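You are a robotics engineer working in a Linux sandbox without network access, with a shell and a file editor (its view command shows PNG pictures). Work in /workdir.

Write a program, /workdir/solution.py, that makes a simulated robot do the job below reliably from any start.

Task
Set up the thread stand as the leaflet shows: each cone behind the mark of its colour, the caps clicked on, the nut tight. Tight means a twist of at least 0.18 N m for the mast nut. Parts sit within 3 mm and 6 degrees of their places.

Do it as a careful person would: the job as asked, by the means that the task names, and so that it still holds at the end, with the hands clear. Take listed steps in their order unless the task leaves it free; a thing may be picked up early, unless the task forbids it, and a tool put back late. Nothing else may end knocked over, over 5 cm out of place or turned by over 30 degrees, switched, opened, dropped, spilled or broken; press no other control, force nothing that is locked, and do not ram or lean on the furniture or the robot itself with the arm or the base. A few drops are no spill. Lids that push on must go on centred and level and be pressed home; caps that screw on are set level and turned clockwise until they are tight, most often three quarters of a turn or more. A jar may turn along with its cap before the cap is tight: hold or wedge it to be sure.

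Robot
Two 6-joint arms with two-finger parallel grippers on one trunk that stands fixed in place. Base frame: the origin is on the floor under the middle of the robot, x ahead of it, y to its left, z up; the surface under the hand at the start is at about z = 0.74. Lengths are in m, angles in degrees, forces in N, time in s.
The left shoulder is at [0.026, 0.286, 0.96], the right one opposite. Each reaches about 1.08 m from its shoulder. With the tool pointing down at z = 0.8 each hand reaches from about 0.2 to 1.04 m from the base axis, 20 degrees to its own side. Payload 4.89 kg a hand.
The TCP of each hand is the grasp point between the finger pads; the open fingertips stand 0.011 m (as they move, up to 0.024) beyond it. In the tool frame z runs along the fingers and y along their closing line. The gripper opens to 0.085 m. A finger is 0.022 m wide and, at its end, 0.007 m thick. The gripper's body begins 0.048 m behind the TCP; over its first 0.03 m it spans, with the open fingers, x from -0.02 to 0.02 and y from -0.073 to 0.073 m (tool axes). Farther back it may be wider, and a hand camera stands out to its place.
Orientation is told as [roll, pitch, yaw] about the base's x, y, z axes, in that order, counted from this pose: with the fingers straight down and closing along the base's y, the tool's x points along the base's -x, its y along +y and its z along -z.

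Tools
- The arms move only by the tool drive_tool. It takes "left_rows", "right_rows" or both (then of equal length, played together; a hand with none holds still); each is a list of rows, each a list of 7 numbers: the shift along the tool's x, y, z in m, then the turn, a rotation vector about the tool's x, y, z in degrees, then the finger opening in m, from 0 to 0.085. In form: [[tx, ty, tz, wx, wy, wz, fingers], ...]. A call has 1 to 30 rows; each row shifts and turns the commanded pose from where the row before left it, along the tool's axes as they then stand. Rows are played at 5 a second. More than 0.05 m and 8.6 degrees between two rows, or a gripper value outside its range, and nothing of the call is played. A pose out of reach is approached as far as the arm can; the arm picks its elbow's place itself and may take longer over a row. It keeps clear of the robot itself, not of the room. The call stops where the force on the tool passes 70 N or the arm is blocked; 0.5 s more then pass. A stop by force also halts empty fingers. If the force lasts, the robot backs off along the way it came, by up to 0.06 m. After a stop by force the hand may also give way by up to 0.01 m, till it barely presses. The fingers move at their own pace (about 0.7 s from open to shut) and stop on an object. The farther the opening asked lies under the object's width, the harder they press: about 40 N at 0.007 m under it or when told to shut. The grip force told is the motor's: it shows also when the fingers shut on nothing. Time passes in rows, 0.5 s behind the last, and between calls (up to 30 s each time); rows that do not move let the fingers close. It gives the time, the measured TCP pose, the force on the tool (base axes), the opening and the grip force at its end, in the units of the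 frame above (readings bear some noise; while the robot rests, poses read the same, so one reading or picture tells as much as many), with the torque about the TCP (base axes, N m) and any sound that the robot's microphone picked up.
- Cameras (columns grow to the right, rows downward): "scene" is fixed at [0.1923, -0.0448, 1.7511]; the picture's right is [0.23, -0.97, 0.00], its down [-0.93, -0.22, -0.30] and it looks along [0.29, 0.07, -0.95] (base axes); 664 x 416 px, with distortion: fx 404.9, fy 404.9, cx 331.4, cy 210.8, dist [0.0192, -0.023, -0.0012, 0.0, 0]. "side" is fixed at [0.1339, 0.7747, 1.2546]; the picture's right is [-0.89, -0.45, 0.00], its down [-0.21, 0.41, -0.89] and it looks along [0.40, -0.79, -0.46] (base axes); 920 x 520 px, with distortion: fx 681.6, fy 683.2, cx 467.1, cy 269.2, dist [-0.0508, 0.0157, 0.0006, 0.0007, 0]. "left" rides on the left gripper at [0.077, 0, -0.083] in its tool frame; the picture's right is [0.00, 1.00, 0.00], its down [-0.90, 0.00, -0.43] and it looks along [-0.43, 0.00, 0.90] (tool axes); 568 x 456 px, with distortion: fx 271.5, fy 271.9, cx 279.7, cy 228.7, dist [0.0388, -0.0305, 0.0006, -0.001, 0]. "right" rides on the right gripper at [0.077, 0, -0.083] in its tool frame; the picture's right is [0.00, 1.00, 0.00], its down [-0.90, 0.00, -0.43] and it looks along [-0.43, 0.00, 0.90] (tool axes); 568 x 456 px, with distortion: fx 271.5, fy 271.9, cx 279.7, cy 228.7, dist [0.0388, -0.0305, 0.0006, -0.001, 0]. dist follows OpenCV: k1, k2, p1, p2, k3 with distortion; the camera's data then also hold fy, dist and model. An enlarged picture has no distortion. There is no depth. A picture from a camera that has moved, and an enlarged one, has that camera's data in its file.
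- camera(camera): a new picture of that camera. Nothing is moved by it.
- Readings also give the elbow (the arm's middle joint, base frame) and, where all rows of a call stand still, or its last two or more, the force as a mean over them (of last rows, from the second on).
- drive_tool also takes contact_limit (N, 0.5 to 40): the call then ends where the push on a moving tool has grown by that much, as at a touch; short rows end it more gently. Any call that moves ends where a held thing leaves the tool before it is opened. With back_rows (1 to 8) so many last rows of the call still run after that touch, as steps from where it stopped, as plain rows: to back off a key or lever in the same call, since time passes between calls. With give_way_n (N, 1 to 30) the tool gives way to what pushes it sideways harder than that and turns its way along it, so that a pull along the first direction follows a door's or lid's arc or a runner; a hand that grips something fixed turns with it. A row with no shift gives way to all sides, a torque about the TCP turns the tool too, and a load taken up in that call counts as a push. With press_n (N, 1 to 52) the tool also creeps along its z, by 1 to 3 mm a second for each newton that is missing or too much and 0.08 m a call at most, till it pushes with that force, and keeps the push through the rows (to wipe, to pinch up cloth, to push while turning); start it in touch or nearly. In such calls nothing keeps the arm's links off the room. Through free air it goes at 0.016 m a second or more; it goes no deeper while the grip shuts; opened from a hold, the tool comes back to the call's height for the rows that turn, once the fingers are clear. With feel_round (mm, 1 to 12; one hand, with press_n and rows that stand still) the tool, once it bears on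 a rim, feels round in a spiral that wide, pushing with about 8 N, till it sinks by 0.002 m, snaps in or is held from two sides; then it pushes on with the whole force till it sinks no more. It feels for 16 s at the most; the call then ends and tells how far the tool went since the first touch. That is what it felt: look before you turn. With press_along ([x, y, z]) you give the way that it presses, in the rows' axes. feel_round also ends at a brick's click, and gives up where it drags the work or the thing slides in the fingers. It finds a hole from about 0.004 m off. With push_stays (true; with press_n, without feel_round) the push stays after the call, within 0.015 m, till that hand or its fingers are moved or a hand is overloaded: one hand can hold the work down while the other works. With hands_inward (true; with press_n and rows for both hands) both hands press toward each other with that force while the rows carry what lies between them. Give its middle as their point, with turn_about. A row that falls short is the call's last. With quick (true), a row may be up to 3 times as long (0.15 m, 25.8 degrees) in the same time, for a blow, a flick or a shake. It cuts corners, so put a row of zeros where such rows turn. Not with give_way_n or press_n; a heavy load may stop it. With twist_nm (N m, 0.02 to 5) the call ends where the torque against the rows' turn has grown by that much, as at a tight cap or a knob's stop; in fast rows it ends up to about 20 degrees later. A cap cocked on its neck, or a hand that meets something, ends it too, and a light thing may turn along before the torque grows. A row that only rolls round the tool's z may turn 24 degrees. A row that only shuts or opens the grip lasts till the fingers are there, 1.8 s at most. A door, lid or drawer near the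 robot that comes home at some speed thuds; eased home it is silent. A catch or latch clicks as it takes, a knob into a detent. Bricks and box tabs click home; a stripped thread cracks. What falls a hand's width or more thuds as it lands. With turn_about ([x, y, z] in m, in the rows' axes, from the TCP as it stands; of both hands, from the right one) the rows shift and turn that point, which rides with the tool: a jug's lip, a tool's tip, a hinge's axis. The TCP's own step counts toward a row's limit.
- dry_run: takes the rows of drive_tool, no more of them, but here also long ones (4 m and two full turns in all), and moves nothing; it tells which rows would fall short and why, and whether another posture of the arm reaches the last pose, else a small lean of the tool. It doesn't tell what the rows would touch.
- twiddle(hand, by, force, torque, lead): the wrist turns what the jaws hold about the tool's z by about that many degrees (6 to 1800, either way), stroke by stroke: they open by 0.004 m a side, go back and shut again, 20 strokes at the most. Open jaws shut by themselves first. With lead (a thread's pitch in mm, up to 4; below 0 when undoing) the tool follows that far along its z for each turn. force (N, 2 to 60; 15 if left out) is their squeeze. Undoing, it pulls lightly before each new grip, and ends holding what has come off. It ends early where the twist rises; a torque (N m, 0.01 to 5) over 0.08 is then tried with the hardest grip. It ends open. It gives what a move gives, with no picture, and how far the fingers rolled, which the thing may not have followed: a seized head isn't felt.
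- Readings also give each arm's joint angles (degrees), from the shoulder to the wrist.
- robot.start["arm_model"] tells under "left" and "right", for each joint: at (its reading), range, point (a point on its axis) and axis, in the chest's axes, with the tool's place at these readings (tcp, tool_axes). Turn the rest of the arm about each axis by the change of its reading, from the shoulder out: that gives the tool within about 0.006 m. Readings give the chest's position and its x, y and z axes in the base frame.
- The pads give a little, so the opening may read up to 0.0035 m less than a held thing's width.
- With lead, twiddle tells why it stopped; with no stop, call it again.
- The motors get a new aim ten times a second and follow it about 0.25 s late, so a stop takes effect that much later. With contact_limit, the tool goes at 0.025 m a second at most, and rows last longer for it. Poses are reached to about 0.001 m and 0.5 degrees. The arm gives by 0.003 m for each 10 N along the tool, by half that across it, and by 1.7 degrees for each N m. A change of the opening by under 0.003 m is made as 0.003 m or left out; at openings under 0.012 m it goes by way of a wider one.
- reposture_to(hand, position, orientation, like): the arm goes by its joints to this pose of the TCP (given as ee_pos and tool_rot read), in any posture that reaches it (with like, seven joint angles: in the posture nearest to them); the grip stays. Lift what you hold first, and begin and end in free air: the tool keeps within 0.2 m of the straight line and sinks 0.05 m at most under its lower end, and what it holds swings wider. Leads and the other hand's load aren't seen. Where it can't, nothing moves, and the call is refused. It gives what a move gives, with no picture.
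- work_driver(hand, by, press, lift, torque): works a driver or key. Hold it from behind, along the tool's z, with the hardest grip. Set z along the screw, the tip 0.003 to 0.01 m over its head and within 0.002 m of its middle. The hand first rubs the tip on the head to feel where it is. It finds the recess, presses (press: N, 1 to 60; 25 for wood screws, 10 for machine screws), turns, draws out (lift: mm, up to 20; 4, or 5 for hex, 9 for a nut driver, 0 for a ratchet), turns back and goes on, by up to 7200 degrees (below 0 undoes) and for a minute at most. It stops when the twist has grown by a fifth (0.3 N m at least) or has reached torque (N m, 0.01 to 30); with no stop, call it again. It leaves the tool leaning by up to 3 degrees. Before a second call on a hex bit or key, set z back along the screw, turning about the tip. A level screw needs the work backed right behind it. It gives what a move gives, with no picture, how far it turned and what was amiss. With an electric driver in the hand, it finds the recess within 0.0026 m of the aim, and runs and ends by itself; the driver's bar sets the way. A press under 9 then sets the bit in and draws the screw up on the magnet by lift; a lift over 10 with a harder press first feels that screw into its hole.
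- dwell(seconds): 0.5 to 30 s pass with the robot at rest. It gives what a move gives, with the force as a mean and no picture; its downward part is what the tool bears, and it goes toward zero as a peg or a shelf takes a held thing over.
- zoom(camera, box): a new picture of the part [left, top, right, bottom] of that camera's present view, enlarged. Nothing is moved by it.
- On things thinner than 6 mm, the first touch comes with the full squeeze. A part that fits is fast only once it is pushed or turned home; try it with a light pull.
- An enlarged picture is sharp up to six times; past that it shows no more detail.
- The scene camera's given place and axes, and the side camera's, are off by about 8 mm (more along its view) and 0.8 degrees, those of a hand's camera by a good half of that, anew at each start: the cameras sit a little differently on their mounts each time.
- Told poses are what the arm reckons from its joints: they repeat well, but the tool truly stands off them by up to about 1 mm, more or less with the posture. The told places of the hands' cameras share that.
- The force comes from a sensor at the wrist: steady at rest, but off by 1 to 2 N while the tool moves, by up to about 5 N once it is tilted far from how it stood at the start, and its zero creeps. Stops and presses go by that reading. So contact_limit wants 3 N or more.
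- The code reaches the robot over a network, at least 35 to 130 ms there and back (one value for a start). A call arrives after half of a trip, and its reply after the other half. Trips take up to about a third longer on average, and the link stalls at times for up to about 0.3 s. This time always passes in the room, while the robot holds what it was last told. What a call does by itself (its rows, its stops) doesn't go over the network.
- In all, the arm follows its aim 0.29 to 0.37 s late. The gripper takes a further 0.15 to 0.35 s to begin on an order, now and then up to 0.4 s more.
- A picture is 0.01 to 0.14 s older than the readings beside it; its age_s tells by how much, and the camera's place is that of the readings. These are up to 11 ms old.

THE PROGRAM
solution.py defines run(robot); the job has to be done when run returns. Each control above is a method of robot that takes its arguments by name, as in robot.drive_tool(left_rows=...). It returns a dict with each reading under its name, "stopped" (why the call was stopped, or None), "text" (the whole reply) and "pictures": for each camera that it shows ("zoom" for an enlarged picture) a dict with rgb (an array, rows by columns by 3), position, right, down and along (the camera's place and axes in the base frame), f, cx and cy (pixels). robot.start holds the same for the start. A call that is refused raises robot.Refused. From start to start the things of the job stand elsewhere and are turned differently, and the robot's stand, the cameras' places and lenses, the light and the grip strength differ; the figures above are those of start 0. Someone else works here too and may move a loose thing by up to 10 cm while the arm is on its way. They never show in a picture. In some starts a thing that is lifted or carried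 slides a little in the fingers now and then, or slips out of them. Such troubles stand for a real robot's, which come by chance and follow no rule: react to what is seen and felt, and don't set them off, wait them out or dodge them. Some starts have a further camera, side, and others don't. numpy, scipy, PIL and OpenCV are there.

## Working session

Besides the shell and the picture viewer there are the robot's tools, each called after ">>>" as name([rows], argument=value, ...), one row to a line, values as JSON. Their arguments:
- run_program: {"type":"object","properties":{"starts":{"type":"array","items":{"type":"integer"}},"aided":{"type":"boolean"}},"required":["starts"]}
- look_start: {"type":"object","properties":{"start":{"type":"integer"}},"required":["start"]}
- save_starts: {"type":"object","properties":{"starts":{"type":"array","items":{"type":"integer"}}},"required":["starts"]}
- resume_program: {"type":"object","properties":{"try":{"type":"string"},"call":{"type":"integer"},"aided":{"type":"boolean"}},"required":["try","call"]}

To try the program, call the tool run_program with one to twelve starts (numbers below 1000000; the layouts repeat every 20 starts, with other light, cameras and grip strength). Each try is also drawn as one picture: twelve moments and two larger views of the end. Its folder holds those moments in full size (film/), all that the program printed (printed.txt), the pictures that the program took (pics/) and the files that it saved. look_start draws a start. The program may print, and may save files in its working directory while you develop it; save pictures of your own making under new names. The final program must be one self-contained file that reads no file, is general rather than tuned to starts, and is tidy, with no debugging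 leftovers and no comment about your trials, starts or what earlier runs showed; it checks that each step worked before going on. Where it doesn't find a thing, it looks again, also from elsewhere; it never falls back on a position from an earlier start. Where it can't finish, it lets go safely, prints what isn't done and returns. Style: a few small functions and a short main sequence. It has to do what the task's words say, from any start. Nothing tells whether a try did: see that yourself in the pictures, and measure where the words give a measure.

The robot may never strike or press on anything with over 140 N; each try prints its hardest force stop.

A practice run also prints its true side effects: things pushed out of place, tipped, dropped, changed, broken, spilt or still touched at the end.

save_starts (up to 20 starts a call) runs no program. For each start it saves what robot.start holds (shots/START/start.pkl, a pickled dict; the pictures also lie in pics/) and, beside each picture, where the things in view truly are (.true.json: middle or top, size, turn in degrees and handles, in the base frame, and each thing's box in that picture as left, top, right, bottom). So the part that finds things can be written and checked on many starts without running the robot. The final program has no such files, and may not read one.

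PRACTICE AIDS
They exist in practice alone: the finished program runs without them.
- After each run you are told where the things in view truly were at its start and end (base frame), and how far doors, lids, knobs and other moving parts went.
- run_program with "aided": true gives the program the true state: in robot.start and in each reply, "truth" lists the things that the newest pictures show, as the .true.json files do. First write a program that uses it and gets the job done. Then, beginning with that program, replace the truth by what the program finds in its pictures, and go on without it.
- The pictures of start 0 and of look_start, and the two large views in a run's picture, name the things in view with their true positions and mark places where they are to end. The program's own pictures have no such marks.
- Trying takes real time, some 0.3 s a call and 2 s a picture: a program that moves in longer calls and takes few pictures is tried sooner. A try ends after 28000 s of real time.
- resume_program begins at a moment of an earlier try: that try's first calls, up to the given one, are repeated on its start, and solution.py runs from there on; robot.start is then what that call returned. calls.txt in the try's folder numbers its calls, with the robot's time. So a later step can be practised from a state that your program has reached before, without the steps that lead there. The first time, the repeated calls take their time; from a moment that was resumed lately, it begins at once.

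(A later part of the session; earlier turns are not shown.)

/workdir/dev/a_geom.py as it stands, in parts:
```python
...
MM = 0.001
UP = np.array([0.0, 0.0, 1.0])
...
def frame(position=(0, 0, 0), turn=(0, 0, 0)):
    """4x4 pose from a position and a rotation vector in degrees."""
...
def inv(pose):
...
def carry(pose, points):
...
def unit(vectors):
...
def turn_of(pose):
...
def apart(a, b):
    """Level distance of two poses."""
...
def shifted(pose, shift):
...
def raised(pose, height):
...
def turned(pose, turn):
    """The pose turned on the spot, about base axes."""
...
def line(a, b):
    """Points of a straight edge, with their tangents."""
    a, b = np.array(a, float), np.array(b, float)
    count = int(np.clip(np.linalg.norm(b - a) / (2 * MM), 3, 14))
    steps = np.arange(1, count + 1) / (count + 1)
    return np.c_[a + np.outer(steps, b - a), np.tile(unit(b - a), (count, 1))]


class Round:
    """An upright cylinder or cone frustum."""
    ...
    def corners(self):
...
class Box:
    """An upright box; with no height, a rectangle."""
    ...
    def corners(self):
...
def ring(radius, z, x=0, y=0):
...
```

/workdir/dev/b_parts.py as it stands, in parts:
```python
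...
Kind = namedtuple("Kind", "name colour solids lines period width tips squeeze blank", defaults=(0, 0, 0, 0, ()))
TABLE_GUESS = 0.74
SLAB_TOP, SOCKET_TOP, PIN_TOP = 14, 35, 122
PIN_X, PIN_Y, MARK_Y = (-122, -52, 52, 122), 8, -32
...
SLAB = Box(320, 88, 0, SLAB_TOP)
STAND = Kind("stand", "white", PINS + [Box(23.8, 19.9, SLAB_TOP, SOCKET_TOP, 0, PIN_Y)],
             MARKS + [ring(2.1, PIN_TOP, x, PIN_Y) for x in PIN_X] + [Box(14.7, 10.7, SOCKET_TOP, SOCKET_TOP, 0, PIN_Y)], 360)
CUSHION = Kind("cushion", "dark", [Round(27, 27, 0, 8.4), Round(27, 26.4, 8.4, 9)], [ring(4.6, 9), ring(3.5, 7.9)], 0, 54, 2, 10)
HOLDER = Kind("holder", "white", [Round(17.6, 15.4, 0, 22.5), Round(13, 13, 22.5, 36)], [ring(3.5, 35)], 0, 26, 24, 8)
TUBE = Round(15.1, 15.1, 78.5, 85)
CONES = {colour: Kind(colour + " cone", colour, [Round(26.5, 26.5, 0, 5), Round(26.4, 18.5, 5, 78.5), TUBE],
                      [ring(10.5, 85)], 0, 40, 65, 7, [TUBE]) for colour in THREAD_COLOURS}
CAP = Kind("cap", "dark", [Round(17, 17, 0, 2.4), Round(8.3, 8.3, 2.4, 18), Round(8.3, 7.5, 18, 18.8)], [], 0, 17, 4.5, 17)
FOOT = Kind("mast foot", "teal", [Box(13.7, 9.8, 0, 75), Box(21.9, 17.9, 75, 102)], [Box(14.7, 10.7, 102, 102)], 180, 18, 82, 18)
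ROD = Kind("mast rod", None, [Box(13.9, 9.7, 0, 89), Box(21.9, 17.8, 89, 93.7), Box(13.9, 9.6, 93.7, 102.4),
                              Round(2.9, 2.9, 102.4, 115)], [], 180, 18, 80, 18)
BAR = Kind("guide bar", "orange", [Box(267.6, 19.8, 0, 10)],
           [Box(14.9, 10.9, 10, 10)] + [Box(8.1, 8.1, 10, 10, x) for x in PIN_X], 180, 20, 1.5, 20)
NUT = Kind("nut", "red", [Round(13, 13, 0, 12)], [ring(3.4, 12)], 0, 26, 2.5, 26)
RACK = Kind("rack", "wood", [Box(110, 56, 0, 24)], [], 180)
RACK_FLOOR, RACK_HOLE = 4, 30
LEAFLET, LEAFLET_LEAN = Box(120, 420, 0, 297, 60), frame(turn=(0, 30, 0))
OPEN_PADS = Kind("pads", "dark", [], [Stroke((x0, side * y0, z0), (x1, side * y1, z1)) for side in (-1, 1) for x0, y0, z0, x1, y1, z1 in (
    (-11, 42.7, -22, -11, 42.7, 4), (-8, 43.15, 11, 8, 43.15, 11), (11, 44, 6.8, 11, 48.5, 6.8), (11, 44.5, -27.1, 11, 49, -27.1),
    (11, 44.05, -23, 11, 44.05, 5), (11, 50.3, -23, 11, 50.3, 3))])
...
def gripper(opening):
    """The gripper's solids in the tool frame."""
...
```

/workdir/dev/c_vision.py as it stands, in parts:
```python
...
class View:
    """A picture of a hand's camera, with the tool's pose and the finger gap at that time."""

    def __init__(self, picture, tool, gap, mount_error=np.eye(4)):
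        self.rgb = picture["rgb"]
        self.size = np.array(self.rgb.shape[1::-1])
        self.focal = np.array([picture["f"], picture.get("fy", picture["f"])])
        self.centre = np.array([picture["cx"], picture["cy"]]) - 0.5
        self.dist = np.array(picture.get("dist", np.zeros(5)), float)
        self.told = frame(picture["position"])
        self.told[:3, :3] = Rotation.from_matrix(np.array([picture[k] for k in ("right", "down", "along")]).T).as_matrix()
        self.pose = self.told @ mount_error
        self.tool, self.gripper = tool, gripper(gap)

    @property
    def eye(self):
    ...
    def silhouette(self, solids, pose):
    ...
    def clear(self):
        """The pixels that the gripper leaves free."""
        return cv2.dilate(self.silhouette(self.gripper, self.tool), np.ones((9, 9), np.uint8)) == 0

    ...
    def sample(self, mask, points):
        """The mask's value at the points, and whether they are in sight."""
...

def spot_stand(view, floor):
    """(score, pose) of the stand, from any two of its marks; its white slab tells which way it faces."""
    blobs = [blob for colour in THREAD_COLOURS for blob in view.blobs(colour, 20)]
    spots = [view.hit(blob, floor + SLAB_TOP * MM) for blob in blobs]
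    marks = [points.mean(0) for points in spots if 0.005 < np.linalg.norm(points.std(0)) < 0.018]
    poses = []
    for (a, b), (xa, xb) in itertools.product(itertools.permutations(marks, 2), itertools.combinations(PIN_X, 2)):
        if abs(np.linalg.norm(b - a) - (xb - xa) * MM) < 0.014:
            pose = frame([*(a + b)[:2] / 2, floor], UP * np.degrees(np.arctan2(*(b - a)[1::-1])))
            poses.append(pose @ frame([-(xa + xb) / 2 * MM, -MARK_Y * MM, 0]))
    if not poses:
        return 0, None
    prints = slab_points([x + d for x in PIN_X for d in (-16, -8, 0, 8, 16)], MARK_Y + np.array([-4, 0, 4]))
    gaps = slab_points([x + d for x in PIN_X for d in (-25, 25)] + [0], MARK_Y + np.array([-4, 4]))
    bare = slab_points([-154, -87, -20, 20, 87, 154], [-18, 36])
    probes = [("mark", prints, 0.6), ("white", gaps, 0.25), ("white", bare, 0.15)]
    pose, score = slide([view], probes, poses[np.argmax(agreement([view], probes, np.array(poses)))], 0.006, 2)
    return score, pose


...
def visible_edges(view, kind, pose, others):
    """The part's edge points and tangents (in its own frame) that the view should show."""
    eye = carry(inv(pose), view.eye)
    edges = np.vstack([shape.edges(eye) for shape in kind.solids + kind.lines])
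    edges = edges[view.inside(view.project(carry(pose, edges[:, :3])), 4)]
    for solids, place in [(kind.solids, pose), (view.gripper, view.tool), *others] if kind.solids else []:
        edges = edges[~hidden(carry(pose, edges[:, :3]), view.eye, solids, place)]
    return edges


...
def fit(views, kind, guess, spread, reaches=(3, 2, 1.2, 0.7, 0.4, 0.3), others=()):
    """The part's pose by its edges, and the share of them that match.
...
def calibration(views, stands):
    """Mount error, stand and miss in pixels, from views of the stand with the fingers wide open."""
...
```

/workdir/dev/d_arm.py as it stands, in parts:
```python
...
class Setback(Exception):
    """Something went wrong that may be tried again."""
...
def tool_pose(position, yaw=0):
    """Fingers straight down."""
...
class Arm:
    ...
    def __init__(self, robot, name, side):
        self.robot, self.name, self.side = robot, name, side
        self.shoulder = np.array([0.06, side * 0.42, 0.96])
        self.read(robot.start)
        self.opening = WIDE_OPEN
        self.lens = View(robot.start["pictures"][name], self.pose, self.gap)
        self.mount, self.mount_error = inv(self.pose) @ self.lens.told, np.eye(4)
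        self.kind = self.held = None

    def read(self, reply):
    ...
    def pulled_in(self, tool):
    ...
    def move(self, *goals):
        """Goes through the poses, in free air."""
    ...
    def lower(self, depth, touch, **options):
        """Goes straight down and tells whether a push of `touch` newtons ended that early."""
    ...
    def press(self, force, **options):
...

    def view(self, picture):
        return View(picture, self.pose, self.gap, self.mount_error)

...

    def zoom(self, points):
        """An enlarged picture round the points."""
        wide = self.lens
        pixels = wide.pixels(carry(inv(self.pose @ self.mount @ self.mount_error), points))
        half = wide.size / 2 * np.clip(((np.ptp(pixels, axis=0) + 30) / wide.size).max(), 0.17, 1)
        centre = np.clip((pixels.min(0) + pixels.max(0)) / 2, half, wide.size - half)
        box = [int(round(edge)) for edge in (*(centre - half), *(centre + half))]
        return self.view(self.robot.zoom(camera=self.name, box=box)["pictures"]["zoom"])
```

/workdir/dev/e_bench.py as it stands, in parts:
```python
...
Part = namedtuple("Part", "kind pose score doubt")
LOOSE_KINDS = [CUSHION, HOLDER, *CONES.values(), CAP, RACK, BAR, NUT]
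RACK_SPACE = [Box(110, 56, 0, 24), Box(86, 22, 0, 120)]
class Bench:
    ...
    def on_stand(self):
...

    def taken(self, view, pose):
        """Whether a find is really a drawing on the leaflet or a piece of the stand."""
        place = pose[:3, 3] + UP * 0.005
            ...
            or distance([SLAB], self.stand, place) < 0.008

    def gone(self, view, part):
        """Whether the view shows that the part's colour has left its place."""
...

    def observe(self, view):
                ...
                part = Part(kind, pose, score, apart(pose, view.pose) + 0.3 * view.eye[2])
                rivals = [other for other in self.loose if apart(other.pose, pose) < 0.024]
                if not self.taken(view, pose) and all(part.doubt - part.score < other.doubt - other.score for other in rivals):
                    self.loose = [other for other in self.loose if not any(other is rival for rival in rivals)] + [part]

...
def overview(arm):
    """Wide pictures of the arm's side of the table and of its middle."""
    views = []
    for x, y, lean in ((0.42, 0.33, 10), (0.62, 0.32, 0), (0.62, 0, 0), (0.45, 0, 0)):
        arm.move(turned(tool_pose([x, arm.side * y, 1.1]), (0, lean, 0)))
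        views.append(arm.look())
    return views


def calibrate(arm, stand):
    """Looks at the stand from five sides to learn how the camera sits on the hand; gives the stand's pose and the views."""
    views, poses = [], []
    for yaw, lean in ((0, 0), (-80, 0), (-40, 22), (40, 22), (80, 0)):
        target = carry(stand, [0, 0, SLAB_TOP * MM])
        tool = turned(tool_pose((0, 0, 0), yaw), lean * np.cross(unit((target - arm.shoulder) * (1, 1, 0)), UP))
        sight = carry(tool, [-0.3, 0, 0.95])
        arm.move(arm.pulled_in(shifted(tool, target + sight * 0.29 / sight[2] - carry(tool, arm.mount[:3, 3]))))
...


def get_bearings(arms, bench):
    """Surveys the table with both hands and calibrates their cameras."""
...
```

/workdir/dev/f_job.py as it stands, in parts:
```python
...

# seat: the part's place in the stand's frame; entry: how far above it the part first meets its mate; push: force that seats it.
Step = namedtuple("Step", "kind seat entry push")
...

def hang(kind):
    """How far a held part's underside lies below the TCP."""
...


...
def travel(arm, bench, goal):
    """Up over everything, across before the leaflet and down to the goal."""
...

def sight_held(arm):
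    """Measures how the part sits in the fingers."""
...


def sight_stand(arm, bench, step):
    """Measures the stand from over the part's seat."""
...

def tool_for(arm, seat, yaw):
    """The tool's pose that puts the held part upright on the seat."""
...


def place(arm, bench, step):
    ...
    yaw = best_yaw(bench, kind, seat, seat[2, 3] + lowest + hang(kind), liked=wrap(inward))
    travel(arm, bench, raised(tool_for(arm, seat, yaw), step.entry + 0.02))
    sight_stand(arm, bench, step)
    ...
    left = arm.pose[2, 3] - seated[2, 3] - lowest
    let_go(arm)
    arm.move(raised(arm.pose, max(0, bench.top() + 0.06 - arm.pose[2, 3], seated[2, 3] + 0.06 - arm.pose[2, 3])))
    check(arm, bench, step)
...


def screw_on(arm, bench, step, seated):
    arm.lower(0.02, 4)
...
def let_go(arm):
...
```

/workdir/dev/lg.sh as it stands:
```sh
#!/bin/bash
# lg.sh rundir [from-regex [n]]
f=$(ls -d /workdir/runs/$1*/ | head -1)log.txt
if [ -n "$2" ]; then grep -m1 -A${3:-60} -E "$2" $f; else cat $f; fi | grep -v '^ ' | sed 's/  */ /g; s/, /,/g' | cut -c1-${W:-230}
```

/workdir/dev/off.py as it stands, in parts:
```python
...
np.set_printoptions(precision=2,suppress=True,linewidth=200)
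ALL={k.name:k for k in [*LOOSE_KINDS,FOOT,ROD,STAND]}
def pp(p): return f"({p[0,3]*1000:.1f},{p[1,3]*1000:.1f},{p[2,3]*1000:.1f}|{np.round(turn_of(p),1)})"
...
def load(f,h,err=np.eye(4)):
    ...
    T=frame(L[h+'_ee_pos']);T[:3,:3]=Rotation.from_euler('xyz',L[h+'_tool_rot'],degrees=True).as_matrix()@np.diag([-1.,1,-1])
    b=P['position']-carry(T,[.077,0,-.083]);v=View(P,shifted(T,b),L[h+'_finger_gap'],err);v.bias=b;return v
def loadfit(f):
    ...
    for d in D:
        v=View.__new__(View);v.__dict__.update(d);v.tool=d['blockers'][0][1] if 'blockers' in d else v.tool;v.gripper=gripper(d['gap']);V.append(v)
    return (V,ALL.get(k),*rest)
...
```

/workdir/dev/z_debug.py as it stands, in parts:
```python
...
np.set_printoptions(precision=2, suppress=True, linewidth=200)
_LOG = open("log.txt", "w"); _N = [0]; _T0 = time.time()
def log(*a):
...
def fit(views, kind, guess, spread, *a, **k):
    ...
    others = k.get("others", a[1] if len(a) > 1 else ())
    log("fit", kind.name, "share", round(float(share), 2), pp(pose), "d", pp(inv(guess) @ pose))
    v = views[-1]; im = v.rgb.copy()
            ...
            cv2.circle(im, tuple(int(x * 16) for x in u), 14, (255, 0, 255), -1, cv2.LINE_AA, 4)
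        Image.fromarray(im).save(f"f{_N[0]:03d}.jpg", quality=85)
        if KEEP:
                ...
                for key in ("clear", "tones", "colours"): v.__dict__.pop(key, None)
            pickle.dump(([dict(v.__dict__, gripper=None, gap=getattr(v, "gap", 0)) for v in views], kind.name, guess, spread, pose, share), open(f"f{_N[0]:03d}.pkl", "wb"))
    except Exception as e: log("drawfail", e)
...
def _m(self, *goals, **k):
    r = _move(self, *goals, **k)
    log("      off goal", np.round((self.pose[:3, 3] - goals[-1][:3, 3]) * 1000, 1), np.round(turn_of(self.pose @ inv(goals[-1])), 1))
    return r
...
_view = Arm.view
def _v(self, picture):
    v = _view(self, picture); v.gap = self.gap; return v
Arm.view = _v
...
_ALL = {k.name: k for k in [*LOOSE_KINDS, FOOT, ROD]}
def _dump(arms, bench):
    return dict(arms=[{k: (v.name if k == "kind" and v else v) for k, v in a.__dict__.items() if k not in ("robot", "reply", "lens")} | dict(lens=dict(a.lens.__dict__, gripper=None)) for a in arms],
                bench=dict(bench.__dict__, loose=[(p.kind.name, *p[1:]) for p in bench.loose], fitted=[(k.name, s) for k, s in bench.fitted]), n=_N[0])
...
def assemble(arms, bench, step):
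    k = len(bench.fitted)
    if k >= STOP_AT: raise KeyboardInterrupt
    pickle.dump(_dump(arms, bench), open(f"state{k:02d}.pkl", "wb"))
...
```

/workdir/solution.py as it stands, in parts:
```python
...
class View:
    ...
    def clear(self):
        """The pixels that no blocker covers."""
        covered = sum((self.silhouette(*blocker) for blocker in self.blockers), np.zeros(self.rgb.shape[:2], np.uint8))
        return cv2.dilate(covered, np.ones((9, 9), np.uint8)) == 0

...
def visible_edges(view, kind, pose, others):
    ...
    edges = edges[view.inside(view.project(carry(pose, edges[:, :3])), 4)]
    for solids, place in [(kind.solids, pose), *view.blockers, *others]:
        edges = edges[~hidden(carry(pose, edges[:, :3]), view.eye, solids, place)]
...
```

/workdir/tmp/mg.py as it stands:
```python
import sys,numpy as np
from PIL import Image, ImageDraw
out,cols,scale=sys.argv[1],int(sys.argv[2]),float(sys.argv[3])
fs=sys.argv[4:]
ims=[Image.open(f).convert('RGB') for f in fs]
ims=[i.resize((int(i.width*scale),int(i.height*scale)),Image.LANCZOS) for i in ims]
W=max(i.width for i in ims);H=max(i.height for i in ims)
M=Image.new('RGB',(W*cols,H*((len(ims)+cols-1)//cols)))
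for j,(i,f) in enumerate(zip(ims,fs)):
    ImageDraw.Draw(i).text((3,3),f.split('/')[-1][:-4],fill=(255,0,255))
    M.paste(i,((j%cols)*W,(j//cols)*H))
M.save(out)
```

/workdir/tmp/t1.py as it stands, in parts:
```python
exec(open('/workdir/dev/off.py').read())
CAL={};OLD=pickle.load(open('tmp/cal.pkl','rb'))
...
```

```bash
cd /workdir && python3 - <<'EOF'
p='/workdir/dev/off.py'; s=open(p).read()
s=s.replace("    b=P['position']-carry(T,[.077,0,-.083]);v=View(P,shifted(T,b),L[h+'_finger_gap'],err);v.bias=b;return v","    return View(P,T,np.array([.077,0,-.083]),err,[(gripper(L[h+'_finger_gap']),T)])")
s=s.replace("v.tool=d['blockers'][0][1] if 'blockers' in d else v.tool;v.gripper=gripper(d['gap']);","v.tool=d['blockers'][0][1];v.blockers=[(gripper(d['gap']),v.tool)]+[(ALL[n].solids,q) for n,q in d['blockers'][1:]];")
s=s.replace("FOOT,ROD,STAND]","FOOT,ROD,STAND,OPEN_PADS,PIN_END,SOCKET,FOOT_HEAD,SPIGOT,STUD]")
open(p,'w').write(s)
p='/workdir/dev/z_debug.py'; s=open(p).read()
s=s.replace('dict(v.__dict__, gripper=None, ','dict(v.__dict__, blockers=[([n for n, k in _ALL.items() if k.solids is b[0]] + [None])[0:1] + [b[1]] for b in v.blockers], ')
s=s.replace("dict(a.lens.__dict__, gripper=None)","dict(a.lens.__dict__, blockers=[])")
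s=s.replace('''def _v(self, picture):
    v = _view(self, picture);''','''def _v(self, *a):
    v = _view(self, *a);''')
s=s.replace('''    log("fit", kind.name''','''    if kind is OPEN_PADS or (kind is STAND and not _CAL[0]): return pose, share
    log("fit", kind.name''')
s=s.replace("_N = [0];","_N = [0]; _CAL = [bool(RESUME)];").replace("    k = len(bench.fitted)\n","    k = len(bench.fitted); _CAL[0] = True\n")
s=s.replace('''        Image.fromarray(im).save(f"f{_N[0]:03d}.jpg", quality=85)''','''        tag = f"f{_N[0]:03d}{kind.name.split()[-1][:3]}"
        Image.fromarray(im).save(tag + ".jpg", quality=85)''').replace('''open(f"f{_N[0]:03d}.pkl", "wb")''','''open(tag + ".pkl", "wb")''')
s=s.replace('''    log("      off goal", np.round((self.pose[:3, 3] - goals[-1][:3, 3]) * 1000, 1), np.round(turn_of(self.pose @ inv(goals[-1])), 1))''','''    d, w = (self.pose[:3, 3] - goals[-1][:3, 3]) * 1000, turn_of(self.pose @ inv(goals[-1]))
    if np.abs(d).max() > 0.6 or np.abs(w).max() > 0.3: log("      off goal", np.round(d, 1), np.round(w, 1))''')
open(p,'w').write(s)

p='/workdir/dev/c_vision.py'; s=open(p).read()
s=s.replace('''    """A picture of a hand's camera, with the tool's pose and the finger gap at that time."""

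    def __init__(self, picture, tool, gap, mount_error=np.eye(4)):''','''    """A picture of the camera that sits at `mount` on the tool; `blockers` are (solids, pose) pairs in its way."""

    def __init__(self, picture, tool, mount, mount_error=np.eye(4), blockers=()):''')
s=s.replace('self.told = frame(picture["position"])','self.told = frame(carry(tool, mount))')
s=s.replace("        self.tool, self.gripper = tool, gripper(gap)\n","        self.tool, self.blockers = tool, list(blockers)\n")
s=s.replace('''        """The pixels that the gripper leaves free."""
        return cv2.dilate(self.silhouette(self.gripper, self.tool), np.ones((9, 9), np.uint8)) == 0''','''        """The pixels that no blocker covers."""
        covered = sum(self.silhouette(*blocker) for blocker in self.blockers)
        return cv2.dilate(covered, np.ones((9, 9), np.uint8)) == 0''')
s=s.replace("[(kind.solids, pose), (view.gripper, view.tool), *others]","[(kind.solids, pose), *view.blockers, *others]")
s=s.replace('''def spot_stand(view, floor):
    """(score, pose) of the stand, from any two of its marks; its white slab tells which way it faces."""''','''def spot_stand(view, floor, *hunches):
    """(score, pose) of the stand, from any two of its marks; its white slab tells which way it faces."""''')
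s=s.replace("    poses = []\n    for (a, b)","    poses = list(hunches)\n    for (a, b)")
s=s.replace("np.array(poses)))], 0.006, 2)","np.array(poses)))], 0.009, 2)")
open(p,'w').write(s)

p='/workdir/dev/a_geom.py'; s=open(p).read()
s=s.replace("/ (2 * MM), 3, 14))","/ (2 * MM), 4, 20))")
open(p,'w').write(s)

p='/workdir/dev/b_parts.py'; s=open(p).read()
s=s.replace('''RACK = Kind(''','''PIN_END = Kind("pin", None, [Round(3, 3, SLAB_TOP - PIN_TOP, -0.9)], [ring(2.1, 0)])
SOCKET = Kind("socket", None, [Box(23.8, 19.9, -21, 0)], [Box(14.7, 10.7, 0, 0)], 180)
FOOT_HEAD = Kind("foot's head", None, [Box(21.9, 17.9, -27, 0)], [Box(14.7, 10.7, 0, 0)], 180)
SPIGOT = Kind("spigot", None, [Box(21.9, 17.8, -13.4, -8.7), Box(13.9, 9.6, -8.7, 0), Round(2.9, 2.9, 0, 12.6)], [], 180)
STUD = Kind("stud", None, [Round(2.9, 2.9, -12.6, 0), Box(267.6, 19.8, -21.3, -11.3)], [Box(14.9, 10.9, -11.3, -11.3)], 180)
RACK = Kind(''')
s=s.replace("[ring(3.5, 35)], 0, 26, 24, 8)","[ring(4.5, 36), ring(3.5, 35)], 0, 26, 24, 6)")
open(p,'w').write(s)

p='/workdir/dev/d_arm.py'; s=open(p).read()
s=s.replace('''        self.lens = View(robot.start["pictures"][name], self.pose, self.gap)
        self.mount, self.mount_error = inv(self.pose) @ self.lens.told, np.eye(4)''','''        picture = robot.start["pictures"][name]
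        self.lens = View(picture, self.pose, carry(inv(self.pose), picture["position"]))
        self.mount, self.mount_error = inv(self.pose) @ self.lens.told, np.eye(4)''')
a=s.index("    def view(self")
b=s.index("    def zoom")
s=s[:a]+'''    def view(self, picture, load=()):
        return View(picture, self.pose, self.mount[:3, 3], self.mount_error, [(gripper(self.gap), self.pose), *load])

    def load(self):
        return [(self.kind.solids, self.pose @ self.held)] if self.kind else []

    def look(self):
        return self.view(self.robot.camera(camera=self.name)["pictures"][self.name], self.load())

'''+s[b:]
open(p,'w').write(s)

p='/workdir/dev/e_bench.py'; s=open(p).read()
a=s.index("    def taken(");b=s.index("    def gone(")
s=s[:a]+'''    def taken(self, view, kind, pose):
        """Whether a find is really a drawing on the leaflet, a piece of the stand or a piece of a cone."""
        cones = [(part.kind.solids, part.pose) for part in self.loose if part.kind in CONES.values() and kind not in CONES.values()]
        covers = cones + self.on_stand() + [([SLAB], self.stand), ([LEAFLET], self.leaflet @ LEAFLET_LEAN)]
        return any(view.sample(view.silhouette(*cover), pose[:3, 3] + UP * 0.005)[0] for cover in covers)

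'''+s[b:]
s=s.replace("LOOSE_KINDS = [CUSHION, HOLDER, *CONES.values(), CAP, RACK, BAR, NUT]","LOOSE_KINDS = [*CONES.values(), CUSHION, HOLDER, CAP, RACK, BAR, NUT]")
s=s.replace("rivals = [other for other in self.loose if apart(other.pose, pose) < 0.024]","rivals = [other for other in self.loose if other.kind is kind and apart(other.pose, pose) < 0.024]")
s=s.replace("self.taken(view, pose)","self.taken(view, kind, pose)")
a=s.index("    views, poses = [], []");b=s.index("def get_bearings")
s=s[:a]+'''    views = []
    for yaw, lean in ((0, 0), (-80, 0), (-40, 22), (40, 22), (80, 0)):
        target = carry(stand, [0, 0, SLAB_TOP * MM])
        tool = turned(tool_pose((0, 0, 0), yaw), lean * np.cross(unit((target - arm.shoulder) * (1, 1, 0)), UP))
        sight = carry(tool, [-0.3, 0, 0.95])
        arm.move(arm.pulled_in(shifted(tool, target + sight * 0.29 / sight[2] - carry(tool, arm.mount[:3, 3]))))
        views.append(arm.look())
    arm.mount_error, stand, miss = calibration(views, [spot_stand(view, TABLE_GUESS, stand)[1] for view in views])
    if miss > 0.8:
        raise Setback("the views of the stand disagree")
    return stand, views


'''+s[b:]
open(p,'w').write(s)

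p='/workdir/dev/f_job.py'; s=open(p).read()
a=s.index("# seat: the part's");b=s.index("def hang(")
s=s[:a]+'''# seat: the part's place in the stand's frame; mate: what it goes onto or into; entry: how far above the seat the two
# first meet; push: the force that seats it.
Step = namedtuple("Step", "kind seat mate entry push")
MARGIN = 6 * MM


def steps(colours):
    """The leaflet's steps in their order."""
    def step(kind, x, z, mate, mate_top, push=0):
        return Step(kind, frame(MM * np.array([x, PIN_Y, z])), mate, (mate_top - z) * MM, push)

    layers = [([CUSHION] * 4, 14, 0), ([HOLDER] * 4, 23, 0), ([CONES[colour] for colour in colours], 23, 0), ([CAP] * 4, 108, 48)]
    return [step(kind, x, z, PIN_END, PIN_TOP, push) for kinds, z, push in layers for kind, x in zip(kinds, PIN_X)] + [
        step(FOOT, 0, 14, SOCKET, SOCKET_TOP, 48), step(ROD, 0, 94, FOOT_HEAD, 116, 48),
        step(BAR, 0, 187.7, SPIGOT, 196.4, 30), step(NUT, 0, 197.7, STUD, 209)]


'''+s[b:]
a=s.index("def sight_held(");b=s.index("def tool_for(")
s=s[:a]+'''def sight_stand(arm, bench):
    """Measures the stand in a wide picture and tells whether that went well."""
    view = arm.look()
    guess = spot_stand(view, bench.stand[2, 3], bench.stand)[1]
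    stand, share = fit([view], STAND, guess, (4, 4, 0.3, 0.02, 0.02, 1.5), (4, 3, 2, 1.2, 0.7, 0.5), bench.on_stand())
    if share > 0.6:
        bench.stand = stand
    return share > 0.6


def sight_joint(arm, bench, step):
    """Measures the held part and the top of its mate in one enlarged picture, and gives the pose of that top."""
    kind, top = arm.kind, raised(bench.stand @ step.seat, step.entry)
    view = arm.zoom(np.vstack([carry(arm.pose @ arm.held, np.clip(corners(kind.solids), -0.06, 0.12)),
                               carry(top, corners([Box(24, 24, -25, 5)]))]))
    squash = np.diag([1, (arm.gap / MM + 0.5) / CUSHION.width if kind is CUSHION else 1, 1, 1])
    pose, share = fit([view], kind, arm.pose @ arm.held @ squash, (1.5, 0.4, 1, 0.4, 1.5, 0.5 if kind.period else 0.01))
    arm.held = inv(arm.pose) @ pose @ inv(squash)
    play, lean, others = (0.7, 0.05, bench.on_stand()) if step.mate in (PIN_END, SOCKET) else (3, 1, [])
    top, share = fit([view], step.mate, top, (play, play, play / 2, lean, lean, lean), np.geomspace(2 * play, 0.3, 6), others + arm.load())
    return top


'''+s[b:]
a=s.index("    travel(arm, bench, raised(tool_for(arm, seat, yaw), step.entry + 0.02))");b=s.index("    let_go(arm)\n    arm.move(raised(arm.pose, max(0")
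s=s[:a]+'''    aside = frame([-0.035, -0.025 if kind is BAR else 0, 0])
    travel(arm, bench, raised(tool_for(arm, seat, yaw), bench.top() + 0.012 - seat[2, 3]) @ aside)
    if not sight_stand(arm, bench):
        raise Setback("the stand is not where it was")
    top = sight_joint(arm, bench, step)
    over = tool_for(arm, top, yaw)
    arm.move(raised(over, arm.pose[2, 3] - over[2, 3]), raised(over, 0.012))
    arm.move(shifted(arm.pose, top[:3, 3] + UP * 0.004 - carry(arm.pose, arm.held[:3, 3])))
    if kind is NUT:
        return screw_on(arm, bench, step)
    stopped = arm.lower(step.entry + 0.004 - lowest + (0.003 if step.push else 0), 12)
    depth = over[2, 3] - arm.pose[2, 3]
    if stopped and depth < 0.002:
        raise Setback("missed")
    if step.push:
        arm.press(step.push)
'''+s[b:]
s=s.replace("def screw_on(arm, bench, step, seated):","def screw_on(arm, bench, step):")
s=s.replace("seated[2, 3] + 0.06 - arm.pose[2, 3]","0.05")
open(p,'w').write(s)
EOF
sed -i '/^A=\[\]/,$d' tmp/t1.py; python3 tmp/t1.py | cut -c1-5,45-100 | head -8; dev/build.sh 16
```

```text
20 l  [ 1.1 -0.1  0.5] -0.3 oldz 2.1 rms 0.15 pads [-0.  0.  
20 r ] d [0.6 0.4 0.5] -0.3 oldz 0.2 rms 0.16 pads [0.01 0.  
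21 l  [-0.1 -0.7  0.3] -0.1 oldz 0.3 rms 0.16 pads [ 0.01 -0.
21 r ] d [0.3 0.4 0.8] 0.1 oldz 0.6 rms 0.17 pads [ 0.02 -0. 
23 l  [-0.1 -0.4  0. ] 0.2 oldz 0.4 rms 0.17 pads [ 0.01  0. 
23 r ] d [-0.3 -0.2  0.5] 0.5 oldz 0.7 rms 0.17 pads [0.   0.
26 l .52] d [0.1 0.2 0.5] 0.4 oldz -0.2 rms 0.23 pads [0.   0
26 r ] d [-0.5  0.2  0.2] 0.3 oldz 0.5 rms 0.23 pads [ 0.01 -
1104 solution.py
```

>>> run_program(starts=[0])

```text
start 0: the program ran to its end; ended at 115 s after 67 calls; force stops 0; side effects: ts pad0 is still touched; picture: runs/011_start0/film.png
truly, at the start (base frame, m): thread stand base middle [0.608, -0.043, 0.801], turned -88.0 degrees; cone cushion middle [0.439, 0.239, 0.744], turned -77.0 degrees; cone holder middle [0.432, -0.094, 0.758], turned 77.0 degrees; thread cone middle [0.718, 0.184, 0.782], turned 179.0 degrees; cone cushion middle [0.42, -0.277, 0.744], turned -156.0 degrees; cone holder middle [0.65, 0.431, 0.758], turned -27.0 degrees; thread cone middle [0.631, 0.182, 0.782], turned -88.0 degrees; cone cushion middle [0.506, 0.142, 0.744], turned 145.0 degrees; cone holder middle [0.549, 0.336, 0.758], turned -59.0 degrees; thread cone middle [0.839, 0.259, 0.782], turned -104.0 degrees; cone cushion middle [0.49, 0.055, 0.744], turned 93.0 degrees; cone holder middle [0.54, 0.241, 0.758], turned 50.0 degrees; thread cone middle [0.636, 0.28, 0.782], turned -71.0 degrees; mast foot middle [0.659, -0.25, 0.795], turned -86.0 degrees; mast rod middle [0.663, -0.31, 0.802], turned -86.0 degrees; thread guide bar middle [0.71, -0.068, 0.745], turned 99.0 degrees
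truly, at the end (base frame, m): thread stand base middle [0.608, -0.043, 0.801], turned -88.0 degrees; cone cushion middle [0.616, -0.025, 0.878], turned -164.0 degrees; cone holder middle [0.432, -0.094, 0.758], turned 77.0 degrees; thread cone middle [0.718, 0.184, 0.782], turned 179.0 degrees; cone cushion middle [0.42, -0.277, 0.744], turned -156.0 degrees; cone holder middle [0.65, 0.431, 0.758], turned -27.0 degrees; thread cone middle [0.631, 0.182, 0.782], turned -88.0 degrees; cone cushion middle [0.613, 0.079, 0.758], turned 24.0 degrees; cone holder middle [0.549, 0.336, 0.758], turned -59.0 degrees; thread cone middle [0.839, 0.259, 0.782], turned -104.0 degrees; cone cushion middle [0.49, 0.055, 0.744], turned 93.0 degrees; cone holder middle [0.54, 0.241, 0.758], turned 50.0 degrees; thread cone middle [0.636, 0.28, 0.782], turned -71.0 degrees; mast foot middle [0.659, -0.25, 0.795], turned -86.0 degrees; mast rod middle [0.663, -0.31, 0.802], turned -86.0 degrees; thread guide bar middle [0.71, -0.068, 0.745], turned 99.0 degrees
"solution.py", line 1101, in run
    else: _run(robot)
          ~~~~^^^^^^^
  File "solution.py", line 1005, in run
    assemble(arms, bench, step)
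    ~~~~~~~~^^^^^^^^^^^^^^^^^^^
  File "solution.py", line 1091, in assemble
    return _assemble(arms, bench, step)
  File "solution.py", line 998, in assemble
    place(arm, bench, step)
    ~~~~~^^^^^^^^^^^^^^^^^^
  File "solution.py", line 1069, in g
    try: return f(*a, **k)
                ~^^^^^^^^^
  File "solution.py", line 945, in place
    raise Setback("the stand is not where it was")
<run_path>.Setback: the stand is not where it was
```

```bash
cd /workdir && dev/lg.sh 011 "> place" 50 | cut -c1-150; cd runs/011_start0; ls f0*jpg; python3 ../../tmp/mg.py ../../tmp/a.png 3 0.9 f*sta.jpg f*pin.jpg
```

```text
[48|58s] > place left cushion
[49|62s] drive l 24 t 86.5 [0.614,0.0447,0.8971] [-0.3,0.0,-88.4] F [-0.5,0.9,-0.1] gap 0.0476 16.3 Tq [-0.11,-0.07,0.02] 
[49|62s] off goal [ 0.3 -0.3 -0.8] [ 0.1 0.3 -0. ]
[49|62s] > sight_stand left 
[50|63s] fit stand share 0.94 (608.8,-43.3,740.3|[ 0. 0. -88.3]) d (0.7,1.6,-0.1|[ 0. 0. -0.3])
[51|64s] fit cushion share 0.84 (614.0,44.4,873.0|[ -0.2 0.2 -88.4]) d (-0.1,0.1,-0.6|[ 0. -0.1 -0. ])
[51|64s] fit pin share 0.9 (613.2,78.9,862.2|[ 0. -0. -88.3]) d (0.0,0.0,-0.0|[ 0. -0. -0.])
[52|65s] drive l 4 t 88.5 [0.6135,0.0792,0.8977] [0.1,0.0,-88.4] F [-0.3,0.7,0.3] gap 0.0476 17.2 Tq [-0.08,-0.04,0.0] 
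[53|66s] drive l 3 t 89.8 [0.613,0.079,0.8904] [0.1,0.0,-88.4] F [-0.6,-0.2,-0.7] gap 0.0476 16.7 Tq [0.04,-0.09,0.01] 
[54|69s] drive l 2 {'contact_limit': 12} t 93.4 [0.6129,0.0786,0.821] [0.1,0.0,-88.4] F [0.1,-0.1,0.3] gap 0.0476 17.0 Tq [0.02,-0.02,0.02] 
[55|70s] drive l 1 t 94.9 [0.6129,0.0786,0.821] [0.1,0.0,-88.4] F [-0.2,0.0,0.2] gap 0.0661 0.0 Tq [0.01,-0.03,0.02] 
[56|71s] drive l 5 t 96.7 [0.6124,0.0788,0.9222] [0.1,0.0,-88.4] F [-0.5,-0.5,-0.3] gap 0.0661 0.1 Tq [0.09,-0.06,-0.01] 
[56|71s] > check left cushion
[57|71s] fit cushion share 0.8 (613.0,78.8,754.6|[ -0.1 -0.3 -88.3]) d (0.1,-0.2,0.3|[ 0.1 -0.2 -0. ])
[57|71s] ==== STEP 1 cushion loose: red85,26 hol55,34 hol65,43 cus42,-28 cap50,-29 cap51,-36 cap52,-20 cap58,-27 rac66,-28 nut73,-30 yel72,19 gui71,-7
[57|71s] > pick left cushion cushion
[58|73s] drive l 18 t 101.2 [0.4403,0.24,0.9298] [-0.2,0.2,0.0] F [0.5,-0.3,0.0] gap 0.0848 0.1 Tq [0.06,0.07,0.01] 
[58|73s] off goal [ 0.7 0.5 -0.2] [-0.2 0.2 0. ]
[60|75s] fit cushion share 0.84 (439.0,239.2,741.0|[-0. -0. 0.]) d (0.3,-1.0,0.6|[-0. -0. 0.])
[61|76s] drive l 7 t 104.2 [0.4388,0.2391,0.7893] [-0.1,-0.3,0.0] F [-0.2,0.6,0.3] gap 0.0661 0.1 Tq [-0.08,-0.02,0.02] 
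[61|76s] off goal [-0.2 -0.1 -0.7] [-0.1 -0.3 -0. ]
[62|77s] fit cushion share 0.9 (439.3,239.0,740.8|[ 0. -0. 0.]) d (0.3,-0.1,-0.2|[ 0. -0. 0.])
[63|77s] drive l 3 t 105.7 [0.4399,0.2392,0.7808] [0.3,0.3,-0.1] F [-0.2,0.3,0.4] gap 0.0661 0.0 Tq [-0.04,-0.03,0.03] 
[63|77s] off goal [0.6 0.2 0.8] [ 0.3 0.3 -0.1]
[64|78s] drive l 1 {'contact_limit': 5} t 107.2 [0.4403,0.2391,0.7633] [0.3,0.3,0.0] F [-0.3,-0.6,0.1] gap 0.0661 0.0 Tq [0.11,-0.05,0.02] 
[65|80s] drive l 1 t 109.4 [0.4402,0.2392,0.7635] [0.3,0.3,0.0] F [-0.5,-0.4,0.7] gap 0.0473 14.3 Tq [0.07,-0.06,0.01] 
[65|80s] > place left cushion
[66|84s] drive l 21 t 114.4 [0.6156,-0.0267,0.8974] [0.2,0.1,-88.2] F [-0.3,0.0,-0.1] gap 0.0473 14.4 Tq [0.01,-0.05,0.0] 
[66|84s] off goal [-0.7 0.2 0.5] [-0.2 -0.2 0.1]
[66|84s] > sight_stand left 
[67|85s] fit stand share 0.36 (605.6,-45.3,740.2|[ 0. 0. -89.6]) d (-1.0,-0.1,-0.1|[ 0. 0. -0.5])
[67|85s] SETBACK the stand is not where it was
[67|85s] Traceback (most recent call last):
<run_path>.Setback: the stand is not where it was

f043cus.jpg
f045cus.jpg
f050sta.jpg
f051cus.jpg
f051pin.jpg
f057cus.jpg
f060cus.jpg
f062cus.jpg
f067sta.jpg
```

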